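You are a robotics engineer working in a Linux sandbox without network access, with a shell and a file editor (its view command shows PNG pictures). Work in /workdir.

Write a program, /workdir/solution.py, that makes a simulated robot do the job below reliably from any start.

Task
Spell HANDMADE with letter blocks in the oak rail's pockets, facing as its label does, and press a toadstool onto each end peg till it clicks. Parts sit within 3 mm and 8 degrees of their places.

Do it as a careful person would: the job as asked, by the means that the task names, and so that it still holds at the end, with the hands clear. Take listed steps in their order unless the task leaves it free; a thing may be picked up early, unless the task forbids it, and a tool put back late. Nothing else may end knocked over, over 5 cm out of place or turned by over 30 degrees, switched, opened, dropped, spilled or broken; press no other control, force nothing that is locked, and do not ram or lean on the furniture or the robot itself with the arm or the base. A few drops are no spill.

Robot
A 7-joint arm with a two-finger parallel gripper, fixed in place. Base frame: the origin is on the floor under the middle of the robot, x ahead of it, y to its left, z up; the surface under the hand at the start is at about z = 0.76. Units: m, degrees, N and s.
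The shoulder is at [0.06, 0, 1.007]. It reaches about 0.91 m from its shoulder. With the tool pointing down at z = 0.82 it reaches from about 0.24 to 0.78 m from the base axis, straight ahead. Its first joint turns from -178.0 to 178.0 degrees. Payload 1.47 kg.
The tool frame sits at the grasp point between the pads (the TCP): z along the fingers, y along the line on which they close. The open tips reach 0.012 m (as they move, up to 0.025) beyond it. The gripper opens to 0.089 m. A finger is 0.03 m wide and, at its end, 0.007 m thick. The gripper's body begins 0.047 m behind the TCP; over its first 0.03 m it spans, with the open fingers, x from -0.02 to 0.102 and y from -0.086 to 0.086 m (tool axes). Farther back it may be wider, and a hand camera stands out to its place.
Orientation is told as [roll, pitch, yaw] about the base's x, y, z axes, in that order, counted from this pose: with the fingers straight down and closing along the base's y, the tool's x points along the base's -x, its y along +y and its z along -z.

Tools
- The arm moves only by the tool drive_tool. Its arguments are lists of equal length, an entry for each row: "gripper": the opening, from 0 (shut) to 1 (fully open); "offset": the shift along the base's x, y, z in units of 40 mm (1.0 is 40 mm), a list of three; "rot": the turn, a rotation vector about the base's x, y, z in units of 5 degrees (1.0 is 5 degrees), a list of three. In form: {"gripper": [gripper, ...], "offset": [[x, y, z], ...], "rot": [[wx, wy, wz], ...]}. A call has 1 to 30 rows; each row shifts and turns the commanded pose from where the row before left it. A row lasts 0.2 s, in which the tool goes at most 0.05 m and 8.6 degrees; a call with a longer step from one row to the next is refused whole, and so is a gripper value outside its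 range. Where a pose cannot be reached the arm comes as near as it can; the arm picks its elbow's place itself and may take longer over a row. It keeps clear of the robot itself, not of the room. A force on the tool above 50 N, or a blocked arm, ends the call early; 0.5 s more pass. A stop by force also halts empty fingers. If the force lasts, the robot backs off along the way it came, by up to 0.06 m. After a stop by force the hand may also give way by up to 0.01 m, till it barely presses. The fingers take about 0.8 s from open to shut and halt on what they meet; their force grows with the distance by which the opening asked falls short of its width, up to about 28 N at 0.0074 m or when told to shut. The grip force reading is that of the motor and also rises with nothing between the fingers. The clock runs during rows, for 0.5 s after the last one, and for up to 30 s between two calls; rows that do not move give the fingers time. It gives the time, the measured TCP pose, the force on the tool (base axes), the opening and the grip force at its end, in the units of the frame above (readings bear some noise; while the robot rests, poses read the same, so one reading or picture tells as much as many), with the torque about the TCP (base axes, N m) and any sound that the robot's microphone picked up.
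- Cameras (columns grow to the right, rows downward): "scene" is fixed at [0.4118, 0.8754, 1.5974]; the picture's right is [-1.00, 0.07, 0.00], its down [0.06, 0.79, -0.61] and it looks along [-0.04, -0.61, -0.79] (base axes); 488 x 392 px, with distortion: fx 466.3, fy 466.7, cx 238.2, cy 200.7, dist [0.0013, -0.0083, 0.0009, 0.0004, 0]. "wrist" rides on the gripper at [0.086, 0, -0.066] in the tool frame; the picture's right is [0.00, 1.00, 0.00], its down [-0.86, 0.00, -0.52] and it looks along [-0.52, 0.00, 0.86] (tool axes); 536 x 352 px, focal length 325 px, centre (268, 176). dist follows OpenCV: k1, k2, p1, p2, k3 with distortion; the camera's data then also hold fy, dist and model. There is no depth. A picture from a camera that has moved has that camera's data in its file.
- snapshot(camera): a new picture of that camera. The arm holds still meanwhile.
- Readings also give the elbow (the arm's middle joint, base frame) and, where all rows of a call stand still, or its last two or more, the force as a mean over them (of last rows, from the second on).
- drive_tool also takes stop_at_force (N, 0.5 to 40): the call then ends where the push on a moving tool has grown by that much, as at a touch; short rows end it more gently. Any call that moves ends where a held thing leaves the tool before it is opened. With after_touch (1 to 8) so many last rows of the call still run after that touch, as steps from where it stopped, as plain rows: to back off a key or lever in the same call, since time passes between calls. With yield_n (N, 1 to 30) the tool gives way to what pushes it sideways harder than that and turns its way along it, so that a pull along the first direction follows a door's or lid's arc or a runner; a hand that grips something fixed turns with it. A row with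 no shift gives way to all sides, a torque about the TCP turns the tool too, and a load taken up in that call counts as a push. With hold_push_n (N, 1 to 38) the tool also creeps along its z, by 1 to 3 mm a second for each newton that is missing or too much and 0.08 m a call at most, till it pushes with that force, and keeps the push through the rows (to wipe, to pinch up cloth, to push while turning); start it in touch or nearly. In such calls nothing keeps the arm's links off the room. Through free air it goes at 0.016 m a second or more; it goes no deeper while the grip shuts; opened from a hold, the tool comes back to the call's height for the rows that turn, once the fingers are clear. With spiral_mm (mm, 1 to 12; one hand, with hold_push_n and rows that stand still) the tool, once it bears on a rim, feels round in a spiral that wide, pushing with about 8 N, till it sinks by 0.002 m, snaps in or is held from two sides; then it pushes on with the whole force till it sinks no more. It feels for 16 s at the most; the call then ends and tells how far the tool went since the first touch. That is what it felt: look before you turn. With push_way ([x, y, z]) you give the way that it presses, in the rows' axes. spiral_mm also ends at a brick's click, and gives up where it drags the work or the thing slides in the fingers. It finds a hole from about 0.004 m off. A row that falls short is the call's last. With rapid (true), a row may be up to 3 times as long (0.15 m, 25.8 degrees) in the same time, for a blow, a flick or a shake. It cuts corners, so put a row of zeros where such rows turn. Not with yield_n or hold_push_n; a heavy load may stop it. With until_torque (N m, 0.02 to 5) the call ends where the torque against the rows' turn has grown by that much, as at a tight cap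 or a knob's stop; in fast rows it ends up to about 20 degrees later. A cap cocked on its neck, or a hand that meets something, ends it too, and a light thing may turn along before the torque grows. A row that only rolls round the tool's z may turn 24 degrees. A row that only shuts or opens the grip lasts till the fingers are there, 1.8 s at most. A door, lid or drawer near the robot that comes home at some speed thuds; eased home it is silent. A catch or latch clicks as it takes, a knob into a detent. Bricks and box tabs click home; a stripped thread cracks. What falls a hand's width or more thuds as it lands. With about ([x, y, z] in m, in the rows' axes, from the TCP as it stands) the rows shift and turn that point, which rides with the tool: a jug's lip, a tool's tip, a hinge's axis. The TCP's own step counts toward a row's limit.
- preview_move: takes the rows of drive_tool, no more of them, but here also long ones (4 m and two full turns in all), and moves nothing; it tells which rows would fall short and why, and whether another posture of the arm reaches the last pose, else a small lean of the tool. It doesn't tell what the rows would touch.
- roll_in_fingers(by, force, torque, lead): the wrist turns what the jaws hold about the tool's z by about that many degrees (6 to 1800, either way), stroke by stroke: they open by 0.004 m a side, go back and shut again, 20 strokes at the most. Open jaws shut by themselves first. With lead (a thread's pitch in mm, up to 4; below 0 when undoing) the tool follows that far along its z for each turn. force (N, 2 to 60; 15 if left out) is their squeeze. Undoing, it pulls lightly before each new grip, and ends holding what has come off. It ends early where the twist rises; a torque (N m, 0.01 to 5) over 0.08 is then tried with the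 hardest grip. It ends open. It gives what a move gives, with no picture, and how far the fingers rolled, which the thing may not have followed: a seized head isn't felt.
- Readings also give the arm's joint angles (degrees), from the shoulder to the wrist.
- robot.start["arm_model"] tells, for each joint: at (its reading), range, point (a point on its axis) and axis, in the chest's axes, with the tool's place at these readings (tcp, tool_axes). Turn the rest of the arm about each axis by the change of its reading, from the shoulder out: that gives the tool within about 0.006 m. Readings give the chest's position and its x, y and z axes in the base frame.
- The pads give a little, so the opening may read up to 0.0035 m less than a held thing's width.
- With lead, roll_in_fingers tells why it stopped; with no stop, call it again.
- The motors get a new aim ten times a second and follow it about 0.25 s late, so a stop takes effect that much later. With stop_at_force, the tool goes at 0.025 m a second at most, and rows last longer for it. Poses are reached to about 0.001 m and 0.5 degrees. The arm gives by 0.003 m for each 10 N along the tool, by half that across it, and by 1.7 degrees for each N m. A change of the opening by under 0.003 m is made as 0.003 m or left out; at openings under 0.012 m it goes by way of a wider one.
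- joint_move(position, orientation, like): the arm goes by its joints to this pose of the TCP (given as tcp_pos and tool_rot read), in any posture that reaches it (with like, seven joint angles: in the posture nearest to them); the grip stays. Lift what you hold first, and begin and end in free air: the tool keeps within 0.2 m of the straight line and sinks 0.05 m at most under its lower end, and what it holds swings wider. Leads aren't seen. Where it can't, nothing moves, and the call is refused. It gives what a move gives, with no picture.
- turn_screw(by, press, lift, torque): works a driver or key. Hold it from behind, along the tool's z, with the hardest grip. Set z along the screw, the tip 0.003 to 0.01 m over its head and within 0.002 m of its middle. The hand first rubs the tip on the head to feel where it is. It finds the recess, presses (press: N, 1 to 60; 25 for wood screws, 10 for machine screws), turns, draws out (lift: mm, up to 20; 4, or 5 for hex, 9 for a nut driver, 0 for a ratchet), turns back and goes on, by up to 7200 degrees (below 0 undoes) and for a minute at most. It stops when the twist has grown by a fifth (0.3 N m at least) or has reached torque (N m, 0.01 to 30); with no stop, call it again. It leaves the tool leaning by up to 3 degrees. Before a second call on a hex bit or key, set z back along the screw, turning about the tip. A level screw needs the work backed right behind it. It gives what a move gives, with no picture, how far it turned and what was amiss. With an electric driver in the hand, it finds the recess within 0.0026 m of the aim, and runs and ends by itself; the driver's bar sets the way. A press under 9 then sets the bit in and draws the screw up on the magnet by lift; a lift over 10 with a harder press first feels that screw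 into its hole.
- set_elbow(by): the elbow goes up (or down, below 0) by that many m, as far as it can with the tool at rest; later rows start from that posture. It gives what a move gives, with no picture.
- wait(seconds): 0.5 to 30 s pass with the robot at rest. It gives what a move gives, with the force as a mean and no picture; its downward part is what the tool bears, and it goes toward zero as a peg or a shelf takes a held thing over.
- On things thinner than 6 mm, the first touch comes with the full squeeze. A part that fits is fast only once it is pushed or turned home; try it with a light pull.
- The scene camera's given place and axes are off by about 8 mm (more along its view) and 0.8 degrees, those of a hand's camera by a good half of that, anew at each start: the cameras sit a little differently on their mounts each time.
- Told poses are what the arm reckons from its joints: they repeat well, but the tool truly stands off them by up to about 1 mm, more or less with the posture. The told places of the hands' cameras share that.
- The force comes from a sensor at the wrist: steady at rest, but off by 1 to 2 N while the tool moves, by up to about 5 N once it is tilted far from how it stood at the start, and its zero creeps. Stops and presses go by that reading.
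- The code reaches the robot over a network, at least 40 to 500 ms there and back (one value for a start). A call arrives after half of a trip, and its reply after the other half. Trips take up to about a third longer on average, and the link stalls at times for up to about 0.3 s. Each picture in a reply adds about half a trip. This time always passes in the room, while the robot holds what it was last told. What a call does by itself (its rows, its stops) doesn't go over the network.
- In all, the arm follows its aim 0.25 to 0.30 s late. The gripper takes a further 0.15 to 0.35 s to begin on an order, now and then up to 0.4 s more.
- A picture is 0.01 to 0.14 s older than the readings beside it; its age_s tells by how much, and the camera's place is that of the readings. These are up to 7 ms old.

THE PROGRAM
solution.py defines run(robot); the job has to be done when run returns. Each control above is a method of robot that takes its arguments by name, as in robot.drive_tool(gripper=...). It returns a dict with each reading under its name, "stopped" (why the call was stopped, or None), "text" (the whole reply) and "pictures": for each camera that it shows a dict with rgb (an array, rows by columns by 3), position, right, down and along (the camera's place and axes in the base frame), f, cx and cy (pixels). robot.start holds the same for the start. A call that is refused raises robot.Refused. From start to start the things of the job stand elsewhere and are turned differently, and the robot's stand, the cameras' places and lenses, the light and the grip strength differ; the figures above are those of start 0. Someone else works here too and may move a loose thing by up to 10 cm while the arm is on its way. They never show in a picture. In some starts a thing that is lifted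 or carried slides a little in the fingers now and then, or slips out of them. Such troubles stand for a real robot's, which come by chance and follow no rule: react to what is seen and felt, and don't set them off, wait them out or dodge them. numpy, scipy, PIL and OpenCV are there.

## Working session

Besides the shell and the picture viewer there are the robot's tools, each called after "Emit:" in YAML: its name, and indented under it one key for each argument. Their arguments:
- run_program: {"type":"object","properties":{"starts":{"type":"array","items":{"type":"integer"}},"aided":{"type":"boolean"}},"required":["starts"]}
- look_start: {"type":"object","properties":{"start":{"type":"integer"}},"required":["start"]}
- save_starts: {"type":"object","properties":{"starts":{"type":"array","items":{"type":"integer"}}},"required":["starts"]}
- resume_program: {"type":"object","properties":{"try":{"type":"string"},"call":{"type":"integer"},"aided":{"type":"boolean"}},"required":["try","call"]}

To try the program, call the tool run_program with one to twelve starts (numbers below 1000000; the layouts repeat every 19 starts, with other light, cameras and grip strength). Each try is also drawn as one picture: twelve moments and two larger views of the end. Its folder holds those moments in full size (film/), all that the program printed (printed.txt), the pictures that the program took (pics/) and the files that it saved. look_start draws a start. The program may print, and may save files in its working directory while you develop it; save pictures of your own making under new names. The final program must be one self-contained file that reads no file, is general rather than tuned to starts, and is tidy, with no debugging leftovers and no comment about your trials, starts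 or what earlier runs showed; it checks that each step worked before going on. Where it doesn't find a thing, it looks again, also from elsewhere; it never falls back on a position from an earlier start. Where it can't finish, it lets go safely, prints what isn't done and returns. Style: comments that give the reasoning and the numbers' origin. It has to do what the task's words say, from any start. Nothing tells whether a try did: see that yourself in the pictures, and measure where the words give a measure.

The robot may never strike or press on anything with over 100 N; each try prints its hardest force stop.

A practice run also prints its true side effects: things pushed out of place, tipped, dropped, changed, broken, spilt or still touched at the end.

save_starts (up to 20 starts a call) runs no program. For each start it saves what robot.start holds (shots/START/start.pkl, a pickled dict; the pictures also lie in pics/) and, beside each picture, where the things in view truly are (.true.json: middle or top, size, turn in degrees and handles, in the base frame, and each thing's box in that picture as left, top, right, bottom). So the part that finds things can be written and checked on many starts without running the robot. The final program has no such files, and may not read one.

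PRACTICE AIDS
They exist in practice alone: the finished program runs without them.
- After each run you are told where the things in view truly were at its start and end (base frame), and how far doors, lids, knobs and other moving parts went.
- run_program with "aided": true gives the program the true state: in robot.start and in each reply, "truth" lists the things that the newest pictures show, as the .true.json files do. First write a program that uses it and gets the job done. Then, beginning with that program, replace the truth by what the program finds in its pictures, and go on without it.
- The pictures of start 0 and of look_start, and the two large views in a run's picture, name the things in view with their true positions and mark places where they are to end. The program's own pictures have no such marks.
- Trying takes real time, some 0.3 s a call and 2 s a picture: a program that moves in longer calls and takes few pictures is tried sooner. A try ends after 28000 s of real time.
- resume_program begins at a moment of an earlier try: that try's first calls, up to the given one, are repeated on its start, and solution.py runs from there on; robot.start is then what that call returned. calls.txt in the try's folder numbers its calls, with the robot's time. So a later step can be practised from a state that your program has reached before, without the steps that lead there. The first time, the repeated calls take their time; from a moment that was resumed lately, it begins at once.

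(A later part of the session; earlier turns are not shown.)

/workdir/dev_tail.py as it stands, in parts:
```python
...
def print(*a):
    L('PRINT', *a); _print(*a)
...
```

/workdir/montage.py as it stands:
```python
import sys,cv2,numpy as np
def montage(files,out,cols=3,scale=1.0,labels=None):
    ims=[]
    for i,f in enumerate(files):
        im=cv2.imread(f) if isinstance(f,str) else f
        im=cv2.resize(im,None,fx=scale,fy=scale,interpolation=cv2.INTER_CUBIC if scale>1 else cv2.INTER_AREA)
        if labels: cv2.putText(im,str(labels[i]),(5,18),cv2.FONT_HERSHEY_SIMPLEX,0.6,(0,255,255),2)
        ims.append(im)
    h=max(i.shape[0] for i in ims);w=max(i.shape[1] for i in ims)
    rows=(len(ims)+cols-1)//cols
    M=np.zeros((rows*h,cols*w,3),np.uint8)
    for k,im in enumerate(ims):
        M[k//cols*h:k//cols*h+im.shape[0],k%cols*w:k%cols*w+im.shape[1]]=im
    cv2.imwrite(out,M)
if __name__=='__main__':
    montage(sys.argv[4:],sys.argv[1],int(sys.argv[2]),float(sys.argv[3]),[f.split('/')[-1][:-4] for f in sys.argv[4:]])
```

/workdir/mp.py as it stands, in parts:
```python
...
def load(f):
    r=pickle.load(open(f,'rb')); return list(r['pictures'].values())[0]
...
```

```bash
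cd /workdir && cat src/g_plan.py src/e_parts.py
```

```text
# ---------------------------------------------------------------- planning a grasp

PAD = 0.010          # the middle of the pads lies this far beyond the TCP
TRAVEL_HEIGHT = 0.10  # over the table: 13 mm more than a toadstool on its peg, the tallest thing on the way
HOVER = 0.065        # this far back from its grasp, a part is in the middle of the wrist picture
# Gripper body, camera and wrist in the tool's frame, from the task's figures and the scene picture.
BODY = [box([-0.02, -0.05, -0.077], [0.02, 0.05, -0.047]), box([0.02, -0.02, -0.10], [0.104, 0.02, -0.047]),
        box([-0.045, -0.065, -0.28], [0.045, 0.065, -0.077])]


def surface(solid, spacing):
    frame, half = solid
    grid = np.stack(np.meshgrid(*(np.linspace(-h, h, int(2 * h / spacing) + 2) for h in half)), -1).reshape(-1, 3)
    return apply(frame, grid[(abs(grid) > half - 1e-9).any(axis=1)])


@functools.lru_cache(maxsize=None)
def hand_points(opening):
    return np.concatenate([surface(solid, 0.008) for solid in finger_boxes(opening)]
                          + [surface(solid, 0.02) for solid in BODY])


def clearance(points, obstacles, table):
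    """The least distance of the points from the table and the boxes, counted up to 20 mm."""
    least = min(0.02, points[:, 2].min() - table)
    points = points[points[:, 2] < table + TRAVEL_HEIGHT + 0.02]
    for frame, half in obstacles if len(points) else ():
        near = np.linalg.norm(points - frame[:3, 3], axis=1) < norm(half) + 0.02
        if near.any():
            least = min(least, box_distance(points[near], (frame, half)).min())
    return least


def backed(tool, distance):
    return tool @ pose(place=[0, 0, -distance])


def lean_of(frame):
    """Degrees between a frame's z axis and the vertical, be it up or down."""
    return float(np.degrees(np.arccos(min(1.0, abs(frame[2, 2])))))


Plan = collections.namedtuple("Plan", "hold width opening goal slot")   # hold: the tool in the part's frame


class Planner:
    """Finds one hold that serves both to pick a part up and to put it down."""

    def __init__(self, arm, scene):
        self.arm, self.scene = arm, scene

    def raised(self, tool, loaded):
        """The pose lifted, if need be, till the hand and what it holds pass over everything."""
        drop = max(0.05 if loaded else 0.026, tool[2, 3] - apply(tool, hand_points(FULL_OPENING))[:, 2].min())
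        return shifted(tool, UP * max(0, self.scene.table + TRAVEL_HEIGHT + drop - tool[2, 3]))

    def room(self, tool, width, opening, obstacles):
        """Clearance of the hand at a pose and on its way there; negative if out of reach."""
        if not all(map(self.arm.reaches, (tool, self.raised(tool, True), self.raised(backed(tool, HOVER), False)))):
            return -1.0
        stations = [(tool, width), (tool, opening), (backed(tool, 0.015), opening), (backed(tool, 0.035), opening)]
        points = np.concatenate([apply(frame, hand_points(gap)) for frame, gap in stations])
        return clearance(points, obstacles, self.scene.table)

    def over_clutter(self, tool):
        """Share of the hand that hangs low over anything but bare cloth, where unknown things may stand."""
        points = apply(tool, hand_points(FULL_OPENING))
        return np.mean((points[:, 2] < self.scene.table + 0.07) & ~self.scene.on_cloth(points))

    def holds(self, part, leans):
        """Holds with level jaws that are clear where the part is now, as (cost, hold, width, opening)."""
        axes, obstacles = part.frame[:3, :3], self.scene.obstacles(part)
        if part.kind == TOADSTOOL:
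            # The cap's drum is the only part that the pads can take from above.
            level = np.cross(UP, axes[:, 2]) if lean_of(part.frame) > 10 else axes[:, 0]
            closings = [(turn(axes[:, 2] * a) @ unit(level), 2 * CAP_RADIUS) for a in range(0, 360, 20)]
            pad = part.frame[:3, 3] + 0.003 * axes[:, 2]
        else:
            # The pads take the half that is to be the upper one, so the tips stay clear of the rail.
            closings = [(side * axes[:, k], BLOCK[k]) for k in (0, 1) for side in (1, -1)]
            pad = part.frame[:3, 3] + 0.0135 * (axes[:, 2] if axes[2, 2] > -0.5 else UP)
        found = []
        for (closing, width), lean in itertools.product(closings, leans):
            if abs(closing[2]) > 0.3:
                continue
            along = turn(closing * lean) @ unit(closing * closing[2] - UP)
            tool = pose(np.column_stack([np.cross(closing, along), closing, along]), pad - PAD * along)
            if part.kind != TOADSTOOL:
                # 2.5 mm nearer to the camera, the block's far edge is in the picture too.
                tool = tool @ pose(place=[-0.0025, 0, 0])
            tips = apply(tool, hand_points(width))[:, 2].min()
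            tool = shifted(tool, UP * max(0, self.scene.table + 0.004 - tips))
            # 8 mm of play on each side, or less where the neighbours stand close.
            for play in (0.016, 0.009):
                room = self.room(tool, width, width + play, obstacles)
                if room > 0.002:
                    cost = abs(lean) / 10 + (0.016 - play) * 200 + 500 * max(0, 0.006 - room)
                    found.append((cost + 10 * self.over_clutter(tool), inverse(part.frame) @ tool, width, width + play))
                    break
        return found

    def first_workable(self, part, options):
        """The cheapest of the (cost, plan) whose way down is clear too."""
        obstacles = self.scene.obstacles(part)
        for _, plan in sorted(options, key=lambda option: option[0]):
            start, end = part.frame @ plan.hold, plan.goal @ plan.hold
            if self.room(end, plan.width, plan.width + 0.012, obstacles) < 0.002:
                continue
            way = [self.raised(start, True), start, self.raised(start, True), self.raised(end, True), end]
            if max(lean_of(start), lean_of(end)) < 12 or self.arm.could_go(*way):
                return plan
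        return None

    def direct(self, part, slot):
        """Straight to its place on the rail."""
        if part.frame[2, 2] < 0.9:
            return None
        rail, options = self.scene.rail, []
        for cost, hold, width, opening in self.holds(part, range(-30, 31, 5)):
            for yaw in range(0, 360, 20) if part.kind == TOADSTOOL else (0,):
                goal = rail @ SLOTS[slot][1] @ pose(rot_z(yaw))
                # The camera should stand over the rail, where bare pockets or an end show the rail's place.
                camera_side = (inverse(rail) @ goal @ hold)[0, 0]
                wanted = np.sign(SLOTS[slot][1][0, 3]) if part.kind == TOADSTOOL else 1
                extra = 3 * (1 - abs(camera_side)) + 0.7 * (1 - wanted * camera_side)
                options.append((cost + extra, Plan(hold, width, opening, goal, slot)))
        return self.first_workable(part, options)

    def free_spots(self, part, count=8):
        """Bare cloth within easy reach as (cost, place): near the part, and well away from other things."""
        disc = lathe([(0.012, 0), (0.026, 0), (0.04, 0)], 12)
        bearing = heading(part.frame[:3, 3] - self.arm.shoulder)
        spots = np.array([self.arm.shoulder * [1, 1, 0] + rot_z(bearing + a) @ [r, 0, self.scene.table + 0.02]
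                          for r in np.arange(0.34, 0.63, 0.02) for a in np.arange(-90, 91, 2.0)])
        spots = spots[self.scene.on_cloth(spots[:, None] + disc).mean(axis=1) > 0.97]
        room = np.min([box_distance(spots, solid) for solid in self.scene.obstacles(part)], axis=0)
        costs = 6 * np.linalg.norm(spots - part.frame[:3, 3], axis=1) + 100 * np.maximum(0, 0.075 - room)
        chosen = []
        for k in np.argsort(costs):
            if len(chosen) < count and room[k] > 0.04 and all(norm(spots[k] - s) > 0.04 for _, s in chosen):
                chosen.append((costs[k], spots[k]))
        return chosen

    def ways_down(self, part, holds):
        """(cost, plan) for standing the part up on a free spot or, as a step toward that, laying it there."""
        rail_yaw, options = heading(self.scene.rail[:3, 0]), []
        for spot_cost, spot in self.free_spots(part):
            # Standing, it is best turned as it will be in the rail; lying, with its top toward the robot.
            turns = [(abs(np.sin(np.radians(a))), rot_z(rail_yaw + a)) for a in range(0, 360, 30)]
            if part.frame[2, 2] < 0.9 or part is self.scene.held:
                inward = heading(self.arm.shoulder - spot)
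                turns += [(20 + abs(a) / 20, rot_z(inward + a) @ rot_y(90) @ rot_z(roll))
                          for a in (0, 30, -30, 60, -60) for roll in range(0, 360, 90)]
            for turn_cost, axes in turns:
                goal = resting(part.kind, axes, spot, self.scene.table)
                for cost, hold, width, opening in holds:
                    lean = angle_between(axes @ hold[:3, 2], -UP)
                    if lean < 62 and abs(axes[2] @ hold[:3, 1]) < 0.2:
                        options.append((cost + spot_cost + turn_cost + lean / 10, Plan(hold, width, opening, goal, None)))
        return options

    def detour(self, part):
        return self.first_workable(part, self.ways_down(part, self.holds(part, range(-60, 61, 5))))

    def way_back(self):
        """Somewhere to put the held part down as it is held."""
        width = round(self.arm.width, 3)
        held = [(0, inverse(self.scene.in_hand), width, width + 0.012)]
        return self.first_workable(self.scene.held, self.ways_down(self.scene.held, held))


# ---------------------------------------------------------------- seeing blocks and toadstools

ON_TABLE = freedom((6, 6, 0.3), (0.05, 0.05, 10))
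STEPS = np.array(list(itertools.product((0, -1, 1), repeat=3)))
GOOD_FIT = 0.6      # share of the edge points: a part bears out about 0.9, clutter of its colour under 0.55


def outline(view, hull):
    """Points 2.5 px apart along the silhouette of a convex body, with their outward normals."""
    pixels = view.project(hull)
    order = cv2.convexHull(pixels.astype(np.float32), returnPoints=False).ravel()
    order = np.r_[order, order[0]]
    along = np.r_[0, np.cumsum(np.linalg.norm(np.diff(pixels[order], axis=0), axis=1))]
    at = np.arange(0.01, along[-1], max(2.5, along[-1] / 150))
    piece = np.searchsorted(along, at) - 1
    sides = np.diff(hull[order], axis=0)[piece]
    points = hull[order[piece]] + sides * ((at - along[piece]) / np.diff(along)[piece])[:, None]
    normals = unit(np.cross(sides, points - view.place))
    return points, normals * np.sign(((points - hull.mean(axis=0)) * normals).sum(axis=1))[:, None]


def creases(view, frame):
    """Points along those edges of a block where two faces meet that both look at the camera."""
    eye = apply(inverse(frame), view.place)
    facing = abs(eye) - BLOCK / 2 > 0.2 * norm(eye)
    points, normals = [np.zeros((0, 3))], [np.zeros((0, 3))]
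    for axis in range(3):
        if facing[axis - 1] and facing[axis - 2]:
            line = np.tile(np.sign(eye) * (BLOCK / 2 - 0.00045), (8, 1))
            line[:, axis] = np.linspace(-0.35, 0.35, 8) * BLOCK[axis]
            points.append(apply(frame, line))
            normals.append(unit(np.cross(frame[:3, axis], points[-1] - view.place)))
    return np.concatenate(points), np.concatenate(normals)


def silhouette(view, hull):
    return cv2.convexHull(np.clip(view.project(hull), -2000, 2000).astype(np.float32))


def part_edges(view, kind, frame, reach, others=()):
    def seen(points, normals, paint):
        shown = view.shows(points, others, border=reach + 1)
        return Edges(view, points[shown], normals[shown], reach, inside=paint and view.paint(paint))

    if kind != TOADSTOOL:
        edges = [seen(*outline(view, apply(frame, BLOCK_HULL)), kind)]
        return edges + [seen(*creases(view, frame), None)] * (reach <= 4)
    cap = apply(frame, CAP_HULL)
    points, normals = outline(view, apply(frame, STEM_HULL))
    shape = silhouette(view, cap)
    clear = np.array([cv2.pointPolygonTest(shape, tuple(map(float, p)), True) < -3 for p in view.project(points)])
    return [seen(*outline(view, cap), kind), seen(points[clear], normals[clear], "stem")]


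def fit_part(views, kind, frame, sigma, reaches=(4, 3, 2), others=(), axes=np.eye(3)):
    """The part's pose by its edges, and the share and number of edge points that agree."""
    def measure(guess, reach):
        return [e for view in views for e in part_edges(view, kind, guess, reach, others)]

    frame, edges = fit(frame, measure, sigma, reaches, axes)
    return (frame, *support(edges))


def glyph_match(view, kind, plane, scale, slack):
    """How well the letter is found on a plane within some cells of its middle, and where."""
    cell = GLYPH_CELL * scale
    patch = view.flatten(view.ink, plane, [(GLYPH_HALF + slack) * cell] * 2, cell)
    glyph = GLYPHS[kind]
    _, match, _, at = cv2.minMaxLoc(cv2.matchTemplate(patch, glyph, cv2.TM_CCOEFF_NORMED))
    # Grain on a blank face may look like anything, but it is faint: ink is at least 0.12 lighter.
    contrast = match * patch[at[1]:at[1] + len(glyph), at[0]:at[0] + len(glyph)].std() / glyph.std()
    return match * ramp(contrast, 0.03, 0.12), (np.array(at) - slack) * cell


def read_letters(view, kind, frame, others=()):
    """For each flip and lettered face: the weighted match of the letter there, and the weight."""
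    readings = np.zeros((len(FLIPS), len(FACES), 2))
    for (i, flip), (j, (face, scale)) in itertools.product(enumerate(FLIPS), enumerate(FACES)):
        plane = frame @ flip @ face
        sight = view.place - plane[:3, 3]
        # A letter that is squeezed to under 6 px can't be read; from 12 px on it is plain.
        weight = ramp(0.015 * scale * view.focal * (sight @ plane[:3, 2]) / (sight @ sight), 6, 12)
        spots = np.array(list(itertools.product((-1, 0, 1), (-1, 0, 1), (0,)))) * 0.008 * scale
        if weight > 0 and view.shows(apply(plane, spots), others).all():
            readings[i, j] = weight * glyph_match(view, kind, plane, scale, 2)[0], weight
    return readings


def letter_evidence(readings):
    """For each flip: above 0 where letters are seen as they should be, below 0 where a face is blank."""
    match, weight = readings[..., 0], readings[..., 1]
    return ((match - 0.45 * weight) / np.maximum(weight, 1)).sum(axis=1)


def skin_in_view(view, kind, frames):
    """For one pose or many: the points of the painted surface, and how many pixels each takes up."""
    points, normals = SKINS[kind]
    axes = np.swapaxes(frames[..., :3, :3], -1, -2)
    points = points @ axes + frames[..., None, :3, 3]
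    sight = view.place - points
    depth = np.maximum(-sight @ view.frame[:3, 2], 0.03)
    return points, np.maximum((normals @ axes * sight).sum(axis=-1), 0) * view.focal ** 2 / depth ** 3


def cover(view, kind, frame, others=()):
    """The share of a part that is in open view, and the share of that which shows its paint."""
    points, areas = skin_in_view(view, kind, frame)
    shown = areas * view.shows(points, others)
    painted = shown * view.sample(view.paint(kind), view.project(points))
    return shown.sum() / areas.sum(), painted.sum() / max(shown.sum(), 1e-9)


class Covering:
    """Scores many poses at once by how much paint, and how little else, their silhouettes take in."""

    def __init__(self, views, kind, others=()):
        self.layers = []
        for view in views:
            # Closing the mask makes letters and dots a part of the painted body.
            paint = cv2.morphologyEx(view.paint(kind), cv2.MORPH_CLOSE, np.ones((9, 9)))
            free = view.uncovered(others, margin=0)
            free[[0, -1]] = free[:, [0, -1]] = 0
            self.layers.append((view, kind, (2 * paint - 1) * free))
            if kind == TOADSTOOL:
                self.layers.append((view, "stem", (2 * view.paint("stem") - 1) * free * (1 - paint)))

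    def best(self, frames, count):
        frames, score = np.array(frames), 0
        for view, body, gain in self.layers:
            points, areas = skin_in_view(view, body, frames)
            score = score + (areas * view.sample(gain, view.project(points))).sum(axis=1)
        return frames[np.argsort(-score)[:count]]

    def climb(self, frame):
        """The best pose near by, found in ever smaller steps."""
        for size in (1, 1, 1, 0.5, 0.5, 0.5, 0.25, 0.25):
            for scale in (freedom((4, 4, 4), (0, 0, 0)), freedom((0, 0, 0), (10, 10, 10))):
                frame = self.best([moved(frame, size * scale * np.tile(step, 2), np.eye(3)) for step in STEPS], 1)[0]
        return frame


def dotted(view, frame):
    """Whether a red cap bears white dots, which tells it from spools, pens and the red block."""
    shape = silhouette(view, apply(frame, CAP_HULL * 0.92))
    inside = np.zeros(view.size[::-1], np.uint8)
    cv2.fillConvexPoly(inside, np.round(shape).astype(np.int32), 1)
    if not inside.any():
        return False
    white = (view.ink > np.median(view.ink[inside > 0]) + 0.3) & (inside > 0)
    sizes = cv2.connectedComponentsWithStats(white.astype(np.uint8))[2][1:, cv2.CC_STAT_AREA] / inside.sum()
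    return ((sizes > 0.003) & (sizes < 0.08)).sum() >= 2 and white.sum() < 0.3 * inside.sum()


def peaks(image, least, spacing):
    tops = (image == cv2.dilate(image, np.ones((spacing, spacing)))) & (image > least)
    rows, columns = np.nonzero(tops)
    return np.column_stack([columns, rows])[np.argsort(-image[rows, columns])]


def standing_guesses(view, kind, table, others):
    """Places where a part of this kind may stand upright on the table."""
    height = TOADSTOOL_HEIGHT if kind == TOADSTOOL else BLOCK[2]
    level = table + (0.7 * height if kind == TOADSTOOL else height)
    plane, span, cell = pose(place=view.on_level(view.size / 2, level)), np.array([0.4, 0.4]), 0.002
    free = view.uncovered(others)
    paint = view.flatten(view.paint(kind) * free, plane, span, cell)
    if kind == TOADSTOOL:
        score = cv2.GaussianBlur(paint, (0, 0), 5) - 0.6 * cv2.GaussianBlur(paint, (0, 0), 12)
        spots = peaks(score, 0.25, 9)
    else:
        ink = view.flatten(view.ink, plane, span, cell)
        blot = cv2.GaussianBlur(ink, (0, 0), 2.2) - cv2.GaussianBlur(ink, (0, 0), 4.5)
        unexplained = view.flatten(free, plane, span, cell) > 0.5
        spots = peaks(blot * (cv2.GaussianBlur(paint, (0, 0), 7) > 0.15) * unexplained, 0.015, 7)
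    for spot in spots[:12]:
        place = apply(plane, [*(spot * cell - span), 0])
        if kind == TOADSTOOL:
            yield pose(place=[*place[:2], table + height / 2])
            continue
        tries = [(*glyph_match(view, kind, pose(rot_z(yaw), place), 1.0, 7), yaw) for yaw in range(0, 360, 10)]
        match, shift, yaw = max(tries, key=lambda t: t[0])
        if match > 0.62:
            yield pose(rot_z(yaw), place) @ pose(place=[*shift, -height / 2])


def standing_parts(view, table, others):
    """The upright parts in a picture, other than those in the given boxes, as (kind, frame)."""
    found = []
    for kind in [*STROKES, TOADSTOOL]:
        for guess in standing_guesses(view, kind, table, others):
            frame, share, count = fit_part([view], kind, guess, ON_TABLE, (5, 4, 3, 2), others)
            _, painted = cover(view, kind, frame, others)
            if kind == TOADSTOOL:
                marked = 0.4 if dotted(view, frame) else -1
            else:
                marked = letter_evidence(read_letters(view, kind, frame, others))[:2].max()
            # A letter that is too small to read has to be made up for by a very true outline.
            if marked >= 0 and share > (GOOD_FIT if marked > 0.2 else 0.82) and count > 25 and painted > 0.42:
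                found.append((marked + share + painted, kind, frame))
    kept = []
    for _, kind, frame in sorted(found, key=lambda f: -f[0]):
        if all(norm((frame - other)[:2, 3]) > 0.02 for _, other in kept):
            kept.append((kind, frame))
    return kept


def paint_patches(view, kind, table, others):
    """Middles of the patches of a paint that are about as large as a part and that no known part explains."""
    paint = cv2.morphologyEx(view.paint(kind), cv2.MORPH_CLOSE, np.ones((5, 5))) * view.uncovered(others)
    mask = cv2.morphologyEx((paint > 0.6).astype(np.uint8), cv2.MORPH_OPEN, np.ones((5, 5)))
    _, _, stats, middles = cv2.connectedComponentsWithStats(mask)
    for pixels, middle in zip(stats[1:, cv2.CC_STAT_AREA], middles[1:]):
        place = view.on_level(middle, table + 0.02)
        depth = (place - view.place) @ view.frame[:3, 2]
        # A block shows 750 to 2200 square mm; less if it is partly hidden, more if it lies on the rail.
        if 0.0003 < pixels * (depth / view.focal) ** 2 < 0.004 and depth < 0.5:
            yield place


def crossing(views, places):
    """The point nearest to the lines from each camera through its place."""
    across = [np.eye(3) - np.outer(*[unit(place - view.place)] * 2) for view, place in zip(views, places)]
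    pull = 0.02 * np.eye(3)      # keeps the answer near the places where the lines are all but parallel
    return np.linalg.solve(sum(across) + pull, sum(a @ p for a, p in zip(across, places)) + pull @ places[0])


def any_pose(views, kind, middle, others, rail):
    """The pose of a part that may lie or lean in any way, with the share of its edges that agree."""
    if kind == TOADSTOOL:
        turns = [rot_z(a) @ rot_x(b) for b in range(0, 181, 18) for a in range(0, 360, 15)]
        starts = [pose(axes, middle - axes[:, 2] * DOME_Z) for axes in turns]
    else:
        turns = itertools.product(range(0, 360, 15), range(0, 91, 15), range(0, 180, 15))
        starts = [pose(rot_z(a) @ rot_x(b) @ rot_z(c), middle) for a, b, c in turns if b or not c]
    covering, tried, fits = Covering(views, kind, others), [], []
    for start in covering.best(starts, 150):
        if len(tried) < 8 and all(abs(np.diag(start[:3, :3].T @ other[:3, :3])).min() < 0.9 for other in tried):
            tried.append(start)
            fits.append(fit_part(views, kind, covering.climb(start), freedom((4, 4, 4), (8, 8, 8)), (7, 5, 4, 3, 2),
                                 others + [rail]))
    return max(fits, key=lambda f: f[1] * f[2])[:2]


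def levelled(axes):
    """The axes turned so that the one nearest to the vertical is vertical."""
    k = abs(axes[2]).argmax()
    return levelling(axes[:, k] * np.sign(axes[2, k]), UP) @ axes


def resting(kind, axes, spot, table):
    """The pose of a part that is turned like this and rests on the table."""
    return pose(axes, [*spot[:2], table - (hull_points(kind) @ axes[2]).min()])
```

```bash
cd /workdir && cat dev_tail.py chk.py show.py lib.py; ls runs; head -c 6000 runs/011_start25/log.txt
```

```text
# ================= development logging =================
import pickle, time, traceback
_log = open('log.txt', 'w'); _pics = []
np.set_printoptions(suppress=True, precision=2, linewidth=220)
_NAMES = {'red':'H','blue':'A','green':'N','orange':'D','purple':'M','pink':'E','teal':'F','black':'W','wooden':'toadstool'}
_print = print
_state = {}
def L(*a):
    _print(*a, file=_log, flush=True)
def print(*a):
    L('PRINT', *a); _print(*a)
def _rel(frame):
    sc = _state['job'].scene
    f = inverse(sc.rail) @ frame if sc.rail is not None else frame
    return '%s%s' % (np.round(f[:3, 3] * 1000, 1), np.round(turn_of(f[:3, :3]), 1))
def _wrap(cls, name, before=None, after=None):
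    f = getattr(cls, name)
    def g(self, *a, **k):
        if before: before(self, *a, **k)
        r = f(self, *a, **k)
        if after: after(self, r, *a, **k)
        return r
    setattr(cls, name, g)
def _drove(arm, r, offsets, turns, **k):
    sc = _state['job'].scene; rp = arm.reply; _state['calls'] += 1
    extra = [l for l in rp['text'].split('\n') if l.startswith('heard')]
    L('    go t=%.1f n=%d %s' % (rp['time'], len(offsets), k or ''), 'tcp', np.round(arm.tool[:3, 3] * 1000, 1), 'F', rp['wrist_force'], 'w', rp['gripper_width'],
      ('held ' + _rel(arm.tool @ sc.in_hand)) if sc.held else '', (r or '')[:110], *extra)
_wrap(Arm, 'drive', after=_drove)
class _Robot:
    def __init__(s, r): s._r = r
    def __getattr__(s, n): return getattr(s._r, n)
    def snapshot(s, camera):
        r = s._r.snapshot(camera=camera); _state['truth'] = r.get('truth', [])
        job = _state['job']; sc = job.scene
        p = dict(r['pictures'][camera]); p['rgb'] = cv2.imencode('.png', np.asarray(p['rgb']))[1]
        _pics.append(dict(camera=camera, pic=p, truth=r.get('truth'), tool=job.arm.tool, width=job.arm.width, mount=sc.mount, rail=sc.rail,
                          parts=[(q.kind, q.frame, q.slot, q is sc.held) for q in sc.parts], in_hand=sc.in_hand))
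        L('  PIC', len(_pics) - 1, camera)
        return r
def _true(kind, frame):
    c = [t for t in _state.get('truth') or [] if ('letter' in t['name'] or 'toad' in t['name']) and _NAMES[t['name'].split()[0]] == kind]
    if not c: return ''
    t = min(c, key=lambda t: norm(t['centre'] - frame[:3, 3]))
    return 'err %s yaw %.0f/%.0f tilt %.0f/%s' % (np.round((frame[:3, 3] - t['centre']) * 1000, 1), heading(frame[:3, 0]), t['yaw'], angle_between(frame[:3, 2], UP), t['tilt'])
def _parts(sc):
    for p in sc.parts:
        e = letter_evidence(p.readings)
        L('   part', p.kind, p.slot, _rel(p.frame), 'margin %.2f' % (e[0] - e[1:].max()), 'd %.2f' % p.distance)
def _railfit(sc, r, views, guess, reaches):
    L('    railfit', _rel(r[0]), 'share %.2f n %d' % r[1:])
_wrap(Scene, 'fit_rail', after=_railfit)
def _held_before(sc, view): _state['ih'] = sc.in_hand
def _held(sc, r, view):
    d = sc.in_hand[:3, 3] - _state['ih'][:3, 3]
    L('    held', sc.held.kind, 'slid', np.round(d * 1000, 1), np.round(turn_of(sc.in_hand[:3, :3] @ _state['ih'][:3, :3].T), 1), 'share %.2f' % sc.hold_share, _true(sc.held.kind, sc.held.frame))
_wrap(Scene, 'follow_held', _held_before, _held)
_wrap(Scene, 'take', lambda sc, part: _state.update(ih=inverse(sc.arm.tool) @ part.frame), _held)
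def _fp_before(sc, view): _state['before'] = list(sc.parts)
def _fp(sc, r, view):
    for p in _state['before']:
        if p not in sc.parts: L('    GONE', p.kind, p.slot, _rel(p.frame))
    for p in sc.parts:
        if p not in _state['before']: L('    NEW', p.kind, _rel(p.frame))
_wrap(Scene, 'follow_parts', _fp_before, _fp)
_wrap(Job, 'survey', after=lambda j, r: (L('SURVEY rail', j.scene.rail[:3, 3] * 1000, heading(j.scene.rail[:3, 0]), 'mount', j.scene.mount[:3, 3] * 1000, turn_of(j.scene.mount[:3, :3])), _parts(j.scene)))
_wrap(Job, 'fill', before=lambda j, slot: L('FILL', slot, SLOTS[slot][0], 'cpu %.0f' % time.process_time()))
_wrap(Job, 'pick', before=lambda j, part, plan: L(' PICK', part.kind, _rel(part.frame), 'lean %.0f->%.0f' % (lean_of(part.frame @ plan.hold), lean_of(plan.goal @ plan.hold)), 'w', plan.width, plan.opening, 'goal', _rel(plan.goal), plan.slot, 'cpu %.0f' % time.process_time()))
for _n in ('insert', 'press_on', 'set_down', 'release', 'search', 'find_rail_again', 'inspect', 'press_on_top', 'examine', 'put_back'):
    if hasattr(Job, _n): _wrap(Job, _n, before=lambda j, *a, _n=_n, **k: L(' ' + _n.upper()))
_fit_part = fit_part
def fit_part(views, kind, frame, sigma, reaches=(4, 3, 2), *a, **k):
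    r = _fit_part(views, kind, frame, sigma, reaches, *a, **k)
    import sys
    who = sys._getframe(1).f_code.co_name
    if who in ('release', 'identify', 'any_pose'): L('   FIT', who, kind, _rel(r[0]), 'moved', np.round((r[0] - frame)[:3, 3] * 1000, 1), 'share %.2f n %d' % r[1:], _true(kind, r[0]))
    return r
_wrap(Job, '__init__', after=lambda j, r, robot: _state.update(job=j, calls=0))
_run = run
def run(robot):
    try:
        _run(_Robot(robot))
    except Exception:
        L(traceback.format_exc()); _print(traceback.format_exc()[-600:])
    L('END cpu %.0f' % time.process_time()); _parts(_state['job'].scene)
    pickle.dump(_pics, open('pics.pkl', 'wb'))
"""summary of runs: chk.py prefix"""
import sys,glob,re
for d in sorted(glob.glob('/workdir/runs/%s*'%sys.argv[1]),key=lambda d:int(d.split('start')[-1])):
    try: L=open(d+'/log.txt').read()
    except Exception: print(d,'no log'); continue
    print(d.split('/')[-1],'pics',L.count('  PIC'),'picks',L.count(' PICK'),'setdown',L.count(' SET_DOWN'),'search',L.count(' SEARCH'),'railagain',L.count('FIND_RAIL'),'top',L.count('PRESS_ON_TOP'),'snap',L.count('heard: snap'),'heard',sorted(set(re.findall('heard: (.*)',L))-{'snap'}),
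      'ins tries',[s.split(' RELEASE')[0].count("'stop_at_force': 6") for s in L.split(' INSERT')[1:]],'peg',[s.split(' RELEASE')[0].count("'stop_at_force': 5") for s in L.split(' PRESS_ON\n')[1:]],'TB' if 'Traceback' in L else '',re.findall('END (.*)',L))
"""show.py run cols zoom n n n ...: pictures with the parts as believed AFTER the picture"""
from lib import *
from montage import montage
P=load_pics(sys.argv[1]);ims=[];z=float(sys.argv[3]);ns=[int(a) for a in sys.argv[4:]]
for n in ns:
    v=view_of(P[n]);Q=P[min(n+1,len(P)-1)];E=[]
    if Q['rail'] is not None and P[n]['camera']=='wrist':
        parts=[(k,(P[n]['tool']@Q['in_hand'] if any(h2 and k2==k for k2,_,_,h2 in P[n]['parts']) and (h or norm(f[:3,3]-(P[n]['tool']@Q['in_hand'])[:3,3])<.03) else f)) for k,f,s,h in Q['parts'] if not h or any(h2 for _,_,_,h2 in P[n]['parts'])]
        sol=[solids(k,f) for k,f in parts]
        E=[rail_edges(v,Q['rail'],2,sum(sol,[]))]
        for i,(k,f) in enumerate(parts): E+=part_edges(v,k,f,2,sum(sol[:i]+sol[i+1:],[rail_box(Q['rail'])]))
    ims.append(overlay(v,E,z=z))
montage(ims,'v/a.png',int(sys.argv[2]),1.0,ns)
import glob,pickle,sys,time
for f in sorted(glob.glob('/workdir/src/*.py'),key=lambda f:(f.split('/')[-1].split('_')[0])): exec(compile(open(f).read(),f,'exec'))
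np.set_printoptions(suppress=True,precision=2,linewidth=200)
cv2.setNumThreads(1)
NAMES={'red':'H','blue':'A','green':'N','orange':'D','purple':'M','pink':'E','teal':'F','black':'W','wooden':'toadstool'}
def true_things(tr):
    return [(NAMES[t['name'].split()[0]],pose(rot_z(t['yaw']),np.array(t['centre'])),t) for t in tr if 'letter' in t['name'] or 'toad' in t['name']]
def true_rail(tr):
    r=[t for t in tr if 'rail' in t['name']][0]; return pose(rot_z(r['yaw']),[*r['centre'][:2],0.8])
def load_pics(run):
    return pickle.load(open('/workdir/runs/%s/pics.pkl'%run,'rb'))
def view_of(P):
    p=dict(P['pic']);p['rgb']=cv2.imdecode(p['rgb'],1)
    v=View(p,P['mount'],finger_boxes(P['width'],P['tool'])) if P['camera']=='wrist' else View(p)
    v.raw=p['rgb'][:,:,::-1].copy();return v
def overlay(v,edges,centre=None,z=1.0,size=None):
    size=size or tuple(int(a*z) for a in v.size)
    c=v.size/2 if centre is None else centre
    M=np.array([[z,0,size[0]/2-z*c[0]],[0,z,size[1]/2-z*c[1]]])
    im=cv2.warpAffine(v.raw,M,size,flags=cv2.INTER_CUBIC)
    for e in edges:
        if len(e.points):
            for q,a in zip(v.project(e.points),e.agreeing()): cv2.circle(im,tuple(np.round(M@[*q,1]).astype(int).tolist()),1,(0,255,0) if a else (0,0,255),-1)
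    return im
002_start3
003_start0
004_start0
004_start34
005_start0
006_start1
006_start11
006_start16
006_start22
006_start27
006_start32
006_start43
006_start48
006_start5
006_start7
007_start0
008_start1
009_start0
009_start1
010_start1
010_start15
010_start3
010_start5
011_start21
011_start23
011_start25
011_start26
011_start28
011_start29
011_start30
011_start31
011_start33
011_start35
011_start36
011_start37
  PIC 0 scene
    go t=3.9 n=30  tcp [ 509.2   30.5 1025.3] F [0.1, 0.2, -0.2] w 0.0888  
    go t=4.7 n=11  tcp [ 509.2   30.6 1025.3] F [0.0, 0.6, -0.2] w 0.0888  
  PIC 1 wrist
    go t=5.9 n=30  tcp [ 509.2   30.6 1025.2] F [0.2, 0.0, -0.3] w 0.0888  
    go t=6.7 n=4  tcp [ 509.2   30.6 1025.2] F [0.1, 0.1, -0.4] w 0.0888  
  PIC 2 wrist
    go t=7.7 n=30  tcp [ 509.2   30.6 1025.2] F [0.2, 0.0, -0.2] w 0.0888  
    go t=8.5 n=4  tcp [ 509.2   30.6 1025.2] F [0.0, 0.1, 0.0] w 0.0888  
  PIC 3 wrist
    go t=9.5 n=30  tcp [ 509.2   30.6 1025.2] F [0.0, 0.1, -0.3] w 0.0888  
    go t=10.3 n=4  tcp [ 509.2   30.6 1025.2] F [0.1, 0.2, 0.0] w 0.0888  
  PIC 4 wrist
    go t=11.3 n=30  tcp [ 509.2   30.6 1025.2] F [0.1, 0.1, -0.1] w 0.0888  
    go t=12.1 n=4  tcp [ 508.    31.2 1024.2] F [-0.2, 0.1, -0.2] w 0.0888  
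  PIC 5 wrist
    go t=13.2 n=30  tcp [ 508.    31.1 1024.3] F [-0.1, -0.1, 0.0] w 0.0888  
    go t=14.0 n=4  tcp [ 506.2   32.  1023.5] F [-0.2, 0.2, 0.0] w 0.0888  
  PIC 6 wrist
    go t=15.0 n=30  tcp [ 506.3   32.  1023.5] F [-0.3, 0.2, 0.1] w 0.0888  
    go t=15.8 n=10  tcp [ 506.2   32.  1023.5] F [-0.2, 0.1, -0.3] w 0.0888  
  PIC 7 wrist
    go t=16.8 n=23  tcp [ 506.2   32.  1023.5] F [0.0, 0.2, -0.1] w 0.0888  
  PIC 8 wrist
    go t=17.7 n=12  tcp [ 506.2   32.  1023.5] F [-0.1, -0.1, -0.1] w 0.0888  
  PIC 9 wrist
    go t=18.7 n=12  tcp [ 506.2   32.  1023.5] F [-0.2, 0.2, 0.0] w 0.0888  
  PIC 10 wrist
    go t=19.7 n=13  tcp [ 506.5   34.  1022.6] F [-0.3, 0.1, 0.1] w 0.0888  
  PIC 11 wrist
    go t=20.6 n=18  tcp [ 506.3   36.7 1021.5] F [-0.1, 0.1, 0.0] w 0.0888  
  PIC 12 wrist
    NEW A [ -8.5 -98.1 -15. ][ 0.   0.  54.8]
    NEW D [ 157.8 -125.2  -15. ][   0.    -0.  -131.6]
    NEW toadstool [  71.1 -105.6  -16.5][-0.  -0.  48.2]
    NEW H [368.9 -89.  -15. ][  -0.    -0.  -177.5]
    NEW E [136.6  71.  -15. ][-0. -0. 24.]
SURVEY rail [471.31 376.7  799.97] -42.98775490439195 mount [ 0.05  0.84 -0.11] [ 0.35 -0.19 -0.11]
   part A None [ -8.5 -98.1 -15. ][ 0.   0.  54.8] margin 0.56 d 0.47
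   part D None [ 157.8 -124.9  -15. ][   0.    0. -132.] margin 0.46 d 0.37
   part toadstool None [  71.1 -105.   -16.5][-0.  -0.  72.5] margin 0.00 d 0.42
   part H None [369.1 -88.7 -15.1][  -0.    -0.  -177.3] margin 0.44 d 0.39
   part E None [136.6  71.  -15. ][-0. -0. 24.] margin 0.00 d 0.51
FILL 0 H cpu 11
 PICK H [369.1 -88.7 -15.1][  -0.    -0.  -177.3] lean 0->0 w 0.022 0.038 goal [-154.    0.   13.][0. 0. 0.] 0 cpu 11
    go t=29.6 n=30  tcp [ 507.    36.6 1022. ] F [0.1, 0.3, 0.1] w 0.0379  
    go t=30.4 n=5  tcp [ 507.    36.6 1022. ] F [-0.1, 0.2, -0.1] w 0.0379  
  PIC 13 wrist
    railfit [-0.1  0.1  0.1][ 0.  0. -0.] share 0.96 n 249
    go t=32.0 n=30 {'stop_at_force': 3.5} tcp [ 507.    36.6 1022. ] F [0.0, 0.1, -0.1] w 0.0379  
    go t=32.8 n=30 {'stop_at_force': 3.5} tcp [ 507.    36.6 1022. ] F [-0.2, 0.1, 0.0] w 0.0379  
    go t=33.6 n=1 {'stop_at_force': 3.5} tcp [ 507.    36.6 1022. ] F [-0.1, 0.1, 0.1] w 0.0379  
    go t=35.0 n=1  tcp [ 507.    36.6 1022. ] F [-0.1, 0.1, -0.1] w 0.0  
    go t=36.4 n=1  tcp [ 507.    36.6 1022. ] F [0.2, 0.2, 0.1] w 0.0379  
    go t=37.6 n=3  tcp [ 507.3   35.6 1086.8] F [0.0, -0.1, 0.0] w 0.0379  
  PIC 14 wrist
    railfit [ 0.6 -0.2 -0.3][ 0.   0.  -0.1] share 0.93 n 315
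    NEW N [-116.  -73.  -15.][  -0.     0.  -162.9]
    NEW F [ -43.2 -159.   -15. ][  0.    0.  -22.5]
PRINT H: the fingers didn't close on it as they should
 PUT_BACK
FILL 0 H cpu 12
 PICK H [369.1 -88.7 -15.1][  -0.    -0.  -177.3] lean 0->0 w 0.022 0.038 goal [-154.    0.   13.][0. 0. 0.] 0 cpu 12
    go t=39.3 n=30  tcp [ 507.2   35.5 1086.5] F [-0.1, 0.0, 0.1] w 0.0379  
    go t=40.1 n=5  tcp [ 507.2   35.5 1086.5] F [-0.3, -0.2, 0.2] w 0.0379  
  PIC 15 wrist
    railfit [ 0.6 -0.2 -0.3][ 0.   0.  -0.1] share 0.93 n 315
    go t=41.6 n=30 {'stop_at_force': 3.5} tcp [ 507.2   35.5 1086.5] F [-0.2, 0.0, 0.1] w 0.0379  
    go t=42.4 n=30 {'stop_at_force': 3.5} tcp [ 507.2   35.5 1086.5] F [-0.3, 0.0, 0.1] w 0.0379  
    go t=45.0 n=10 {'stop_at_force': 3.5} tcp [ 507.    36.2 1044.9] F [-0.2, 0.1, 0.1] w 0.0379  
    go t=46.5 n=1  tcp [ 507.    36.2 1044.9] F [-0.2, 0.1, 0.1] w 0.0  
    go t=47.9 n=1  tcp [ 507.    36.2 1044.9] F [-0.1, 0.1, 0.1] w 0.0379  
    go t=48.9 n=3  tcp [ 506.8   34.8 1089.8] F [0.0, -0.2, 0.1] w 0.0379  
  PIC 16 wrist
    railfit [ 0.3 -0.2 -0.2][ 0.   0.  -0.1] share 0.94 n 317
PRINT H: the fingers didn't close on it as they should
 PUT_BACK
FILL 0 H cpu 14
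 PICK H [369.1 -88.7 -15.1][  -0.    -0.  -177.3] lean 0->0 w 0.022 0.038 goal [-154.    0.   13.][0. 0. 0.] 0 cpu 14
    go t=50.5 n=30  tcp [ 506.9   34.9 1089.7] F [-0.2, 0.2, 0.1] w 0.0379  
    go t=51.3 n=5  tcp [ 506.9   34.9 1089.7] F [-0.2, -0.1, -0.1] w 0.0379  
  PIC 17 wrist
    railfit [ 0.4 -0.3 -0.1][ 0.   0.  -0.1] share 0.93 n 317
    go t=52.8 n=30 {'stop_at_force': 3.5} tcp [ 507.    34.8 1088.3] F [0.0, -0.3, -0.1] w 0.0379  
    go t=53.6 n=30 {'stop_at_force': 3.5} tcp [ 506.9   34.8 1087.1] F [0.0, -0.2, 0.0] w 0.0379  
    go t=56.4 n=11 {'stop_at_force': 3.5} tcp [ 506.7   35.  1040.4] F [-0.1, -0.4, -0.3] w 0.0379  
    go t=57.8 n=1  tcp [ 506.7   35.  1040.5] F [-0.1, -0.2, 0.0] w 0.0  
    go t=59.4 n=1  tcp [ 506.7   35.  1040.5] F [0.0, -0.3, -0.3] w 0.0379  
    go t=60.3 n=3  tcp [ 507.1   34.7 1094.6] F [0.0, -0.3, 0.5] w 0.0379  
  PIC 18 wrist
    railfit [ 0.4 -0.1 -0.3][ 0.   0.  -0.1] share 0.91 n 322
PRINT H: the fingers didn't close on it as they should
 PUT_BACK
FILL 0 H cpu 15
 PICK H [369.1 -88.7 -15.1][  -0.    -0.  -177.3] lean 0->0 w 0.022 0.038 goal [-154.    0.   13.][0. 0. 0.] 0 cpu 15
    go t=61.9 n=30  tcp [ 505.9   35.7 1093.7] F [0.0, -0.1, -0.3] w 0.0379  
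    go t=62.7 n=5  tcp [ 505.9   35.6 1093.6] F [0.1, -0.2, 0.1] w 0.0379  
  PIC 19 wrist
    railfit [ 0.4 -0.3 -0.4][ 0.   0.  -0.1] share 0.93 n 320
    go t=64.2 n=30 {'stop_at_force': 3.5} tcp [ 505.9   35.6 1093.6] F [-0.2, -0.
```

```bash
cd /workdir && ls runs/011_start25 runs/011_start25/* | head -40; head -c 2500 runs/011_start25/calls.txt; echo; head -c 3000 runs/011_start37/log.txt; python3 - <<'E'
import pickle
for s in (6,18):
    st=pickle.load(open('shots/%d/start.pkl'%s,'rb'))
    print(s,st['text'][:700])
E
```

```text
runs/011_start25/calls.txt
runs/011_start25/film.png
runs/011_start25/log.txt
runs/011_start25/pics.pkl
runs/011_start25/printed.txt
runs/011_start25/solution.py

runs/011_start25:
calls.txt
film
film.png
log.txt
pics
pics.pkl
printed.txt
solution.py

runs/011_start25/film:
00_0s.png
01_71s.png
02_116s.png
03_226s.png
04_345s.png
05_583s.png
06_719s.png
07_987s.png
08_1214s.png
09_1656s.png
10_1934s.png
11_2153s.png

runs/011_start25/pics:
000_scene.json
000_scene.png
000_wrist.json
000_wrist.png
001_scene.json
001_scene.png
004_wrist.json
004_wrist.png
1 0.1 s snapshot
2 3.9 s drive_tool
3 4.7 s drive_tool
4 4.8 s snapshot
5 5.9 s drive_tool
6 6.7 s drive_tool
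7 6.7 s snapshot
8 7.7 s drive_tool
9 8.5 s drive_tool
10 8.6 s snapshot
11 9.5 s drive_tool
12 10.3 s drive_tool
13 10.4 s snapshot
14 11.3 s drive_tool
15 12.1 s drive_tool
16 12.2 s snapshot
17 13.2 s drive_tool
18 14.0 s drive_tool
19 14.0 s snapshot
20 15.0 s drive_tool
21 15.8 s drive_tool
22 15.8 s snapshot
23 16.8 s drive_tool
24 16.8 s snapshot
25 17.7 s drive_tool
26 17.8 s snapshot
27 18.7 s drive_tool
28 18.8 s snapshot
29 19.7 s drive_tool
30 19.7 s snapshot
31 20.6 s drive_tool
32 20.7 s snapshot
33 29.6 s drive_tool
34 30.4 s drive_tool
35 30.4 s snapshot
36 32.0 s drive_tool
37 32.8 s drive_tool
38 33.6 s drive_tool
39 35.0 s drive_tool
40 36.4 s drive_tool
41 37.6 s drive_tool
42 37.6 s snapshot
43 39.3 s drive_tool
44 40.1 s drive_tool
45 40.1 s snapshot
46 41.6 s drive_tool
47 42.4 s drive_tool
48 45.0 s drive_tool
49 46.5 s drive_tool
50 47.9 s drive_tool
51 48.9 s drive_tool
52 49.0 s snapshot
53 50.5 s drive_tool
54 51.3 s drive_tool
55 51.4 s snapshot
56 52.8 s drive_tool
57 53.6 s drive_tool
58 56.4 s drive_tool
59 57.8 s drive_tool
60 59.4 s drive_tool
61 60.3 s drive_tool
62 60.4 s snapshot
63 61.9 s drive_tool
64 62.7 s drive_tool
65 62.8 s snapshot
66 64.2 s drive_tool
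67 65.0 s drive_tool
68 67.9 s drive_tool
69 69.3 s drive_tool
70 70.7 s drive_tool
71 71.7 s drive_tool
72 71.8 s snapshot
73 73.3 s drive_tool
74 74.0 s drive_tool
75 74.1 s snapshot
76 75.5 s drive_tool
77 76.3 s drive_tool
78 78.9 s drive_tool
79 80.3 s drive_tool
80 81.7 s drive_tool
81 82.7 s drive_tool
82 82.7 s snapshot
83 84.2 s drive_tool
84 85.0 s drive_tool
85 85.0 s snapshot
86 86.4 s drive_tool
87 87.2 s drive_tool
88 89.6 s drive_tool
89 91.0 s drive_tool
90 92.3 s drive_tool
91 93.3 s drive_tool
92 93.4 s snapshot
93 94.8 s drive_tool
94 95.6 s drive_tool
95 95.7 s snapshot
96 97.0 s drive_tool
97 97.8 s drive_tool
98 100.0 s drive_tool
99 101.4 s drive_tool
100 103.0 s drive_tool
101 104.0 s drive_tool
102 104.0 s snapshot
103 106.2 s drive_tool
104 107.0 s drive_tool
105 107.0 s snapshot
106 108.3 s drive_tool
107 109.1 s drive_tool
108 109.2 s snapshot
109 112.0 s drive_tool
110 112.1 s snapshot
111 114.5 s drive_tool
112 114.5 s snapshot
113 115.7 s drive_tool
114 117.1 s drive_tool
115 119.0 s drive_tool
116 120.5 s drive_tool
117 121.7 s drive_tool
118 121.8 s snapshot
119 123.2 s drive_tool
120 123.2 s snapshot
121 124.5 s drive_tool
  PIC 0 scene
    go t=3.9 n=30  tcp [ 455.7   15.3 1046. ] F [0.5, -0.1, 0.8] w 0.0888  
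    go t=4.8 n=11  tcp [ 455.5   15.2 1046. ] F [0.1, 0.2, 0.3] w 0.0888  
  PIC 1 wrist
    go t=6.2 n=30  tcp [ 455.6   15.2 1046. ] F [0.2, 0.0, 0.2] w 0.0888  
    go t=7.0 n=3  tcp [ 455.6   15.2 1046. ] F [0.3, 0.1, 0.3] w 0.0888  
  PIC 2 wrist
    go t=8.2 n=30  tcp [ 455.6   15.2 1046. ] F [0.2, 0.1, 0.3] w 0.0888  
    go t=9.1 n=3  tcp [ 455.6   15.2 1046. ] F [0.1, 0.1, 0.1] w 0.0888  
  PIC 3 wrist
    go t=10.3 n=30  tcp [ 455.6   15.2 1046. ] F [0.2, 0.2, 0.2] w 0.0888  
    go t=11.2 n=3  tcp [ 455.6   15.2 1046. ] F [0.3, 0.1, 0.2] w 0.0888  
  PIC 4 wrist
    go t=12.4 n=30  tcp [ 455.6   15.2 1046. ] F [0.2, 0.1, 0.3] w 0.0888  
    go t=13.3 n=3  tcp [ 455.6   15.2 1046. ] F [0.1, 0.2, 0.3] w 0.0888  
  PIC 5 wrist
    go t=14.5 n=30  tcp [ 455.6   15.2 1046. ] F [0.2, 0.0, 0.3] w 0.0888  
    go t=15.4 n=3  tcp [ 454.4   15.9 1045.9] F [0.3, 0.3, 0.0] w 0.0888  
  PIC 6 wrist
    go t=16.6 n=30  tcp [ 454.4   15.8 1045.9] F [0.2, 0.3, 0.0] w 0.0888  
    go t=17.5 n=9  tcp [ 454.4   15.8 1045.9] F [0.2, 0.2, 0.0] w 0.0888  
  PIC 7 wrist
    go t=18.6 n=21  tcp [ 454.4   15.9 1045.9] F [0.3, 0.1, 0.0] w 0.0888  
  PIC 8 wrist
    go t=19.8 n=10  tcp [ 454.4   15.8 1045.9] F [0.3, 0.2, 0.1] w 0.0888  
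  PIC 9 wrist
    go t=20.9 n=10  tcp [ 454.4   15.9 1045.9] F [0.1, 0.4, 0.0] w 0.0888  
  PIC 10 wrist
    go t=22.1 n=13  tcp [ 454.4   15.9 1045.9] F [0.2, 0.2, 0.0] w 0.0888  
  PIC 11 wrist
    go t=23.2 n=17  tcp [ 454.4   15.9 1045.9] F [0.2, 0.3, 0.0] w 0.0888  
  PIC 12 wrist
    NEW toadstool [-178.8 -147.5  -16.5][-0. -0. 39.]
    NEW toadstool [ 142.4 -127.7  -16.5][-0.  -0.  44.6]
    NEW E [ 371.1 -124.8  -15. ][   0.   -0. -105.]
    NEW D [ -92.  -151.1  -15. ][   0.     0.  -141.6]
    NEW N [-34.   76.6 -15. ][ 0.  -0.  52.4]
SURVEY rail [496.32 346.81 800.02] -44.55885945783158 mount [ 0.07 -0.02  1.65] [ 0.09 -0.18 -0.1 ]
   part toadstool None [-178.8 -147.5  -16.5][-0. -0. 39.] margin 0.00 d 0.56
   part toadstool None [ 142.4 -127.7  -16.5][-0.  -0.  46.5] margin 0.00 d 0.40
   part E None [ 371.1 -124.8  -15. ][   0.   -0. -105.] margin 0.28 d 0.42
   part D None [ -92.  -151.1  -15. ][   0.     0.  -141.6] margin 0.00 d 0.50
   part N None [-34.   76.6 -15. ][ 0.  -0.  52.4] margin 0.00 d 0.60
FILL 0 H cpu 12
 SEARCH
    go t=33.5 n=30  tcp [ 454.4   15.8 1045.9] F [0.4, 0.4, 0.1] w 0.0888  
    go t=34.4 n=3  tcp [ 454.4   15.9 1045.9] F [0.3, 0.3, 0.1] w 0.0888  
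  PIC 13 wrist
 EXAMINE
    go t=36.5 n=30  tcp [ 454.4   15.9 1045.9] F [0.3, 0.3, 0.0] w 0.0888  
    go t=37.4 n=3  tcp [ 454.4   15.8 1045.9] F [0.2, 0.2, 0.2] w 0.0888  
  PIC 14 wrist
    railfit [ 0. -0. -0.][ 0.  0. -0.] share 0.97 n 314
    go t=39.2 n=9  tcp [ 454.4   15.9 1045.9] F [0.3, 0.3, 0.1] w 0.0888  
  PIC 15 wrist
    railfit [ 0.  0. -0.][ 0.  0. -0.] share 0.97 n 314
   FIT any_pose H [273.9  35.3 -12.3][  3.6  -9.6 124. ] moved [3.26 time: 0.0
tcp_pos: [0.3722, 0.3832, 1.1084]
tool_rot: [0.0, 0.0, 0.0]
wrist_force: [0.0, 0.0, 0.0]
torque: [0.0, 0.0, 0.0]
gripper_width: 0.0887
gripper_force: 0.1
joint angles: [50.0, 3.8, 0.9, 89.2, -0.1, 86.9, -129.1]
elbow: [0.106, 0.056, 1.2958]
chest position: [-0.0002, -0.0, 1.0071]
chest axes: [[1.0, 0.0, 0.0], [0.0, 1.0, 0.0], [0.0, 0.0, 1.0]]
18 time: 0.0
tcp_pos: [0.3589, 0.3413, 1.0274]
tool_rot: [0.0, 0.0, 0.0]
wrist_force: [0.0, 0.0, 0.0]
torque: [0.0, 0.0, 0.0]
gripper_width: 0.0887
gripper_force: 0.1
joint angles: [48.0, -4.8, 0.8, 112.3, 0.1, 72.5, -131.3]
elbow: [0.0779, 0.0209, 1.3029]
chest position: [-0.0001, -0.0001, 1.007]
chest axes: [[1.0, 0.0004, 0.0], [-0.0004, 1.0, 0.0], [0.0, 0.0, 1.0]]
```

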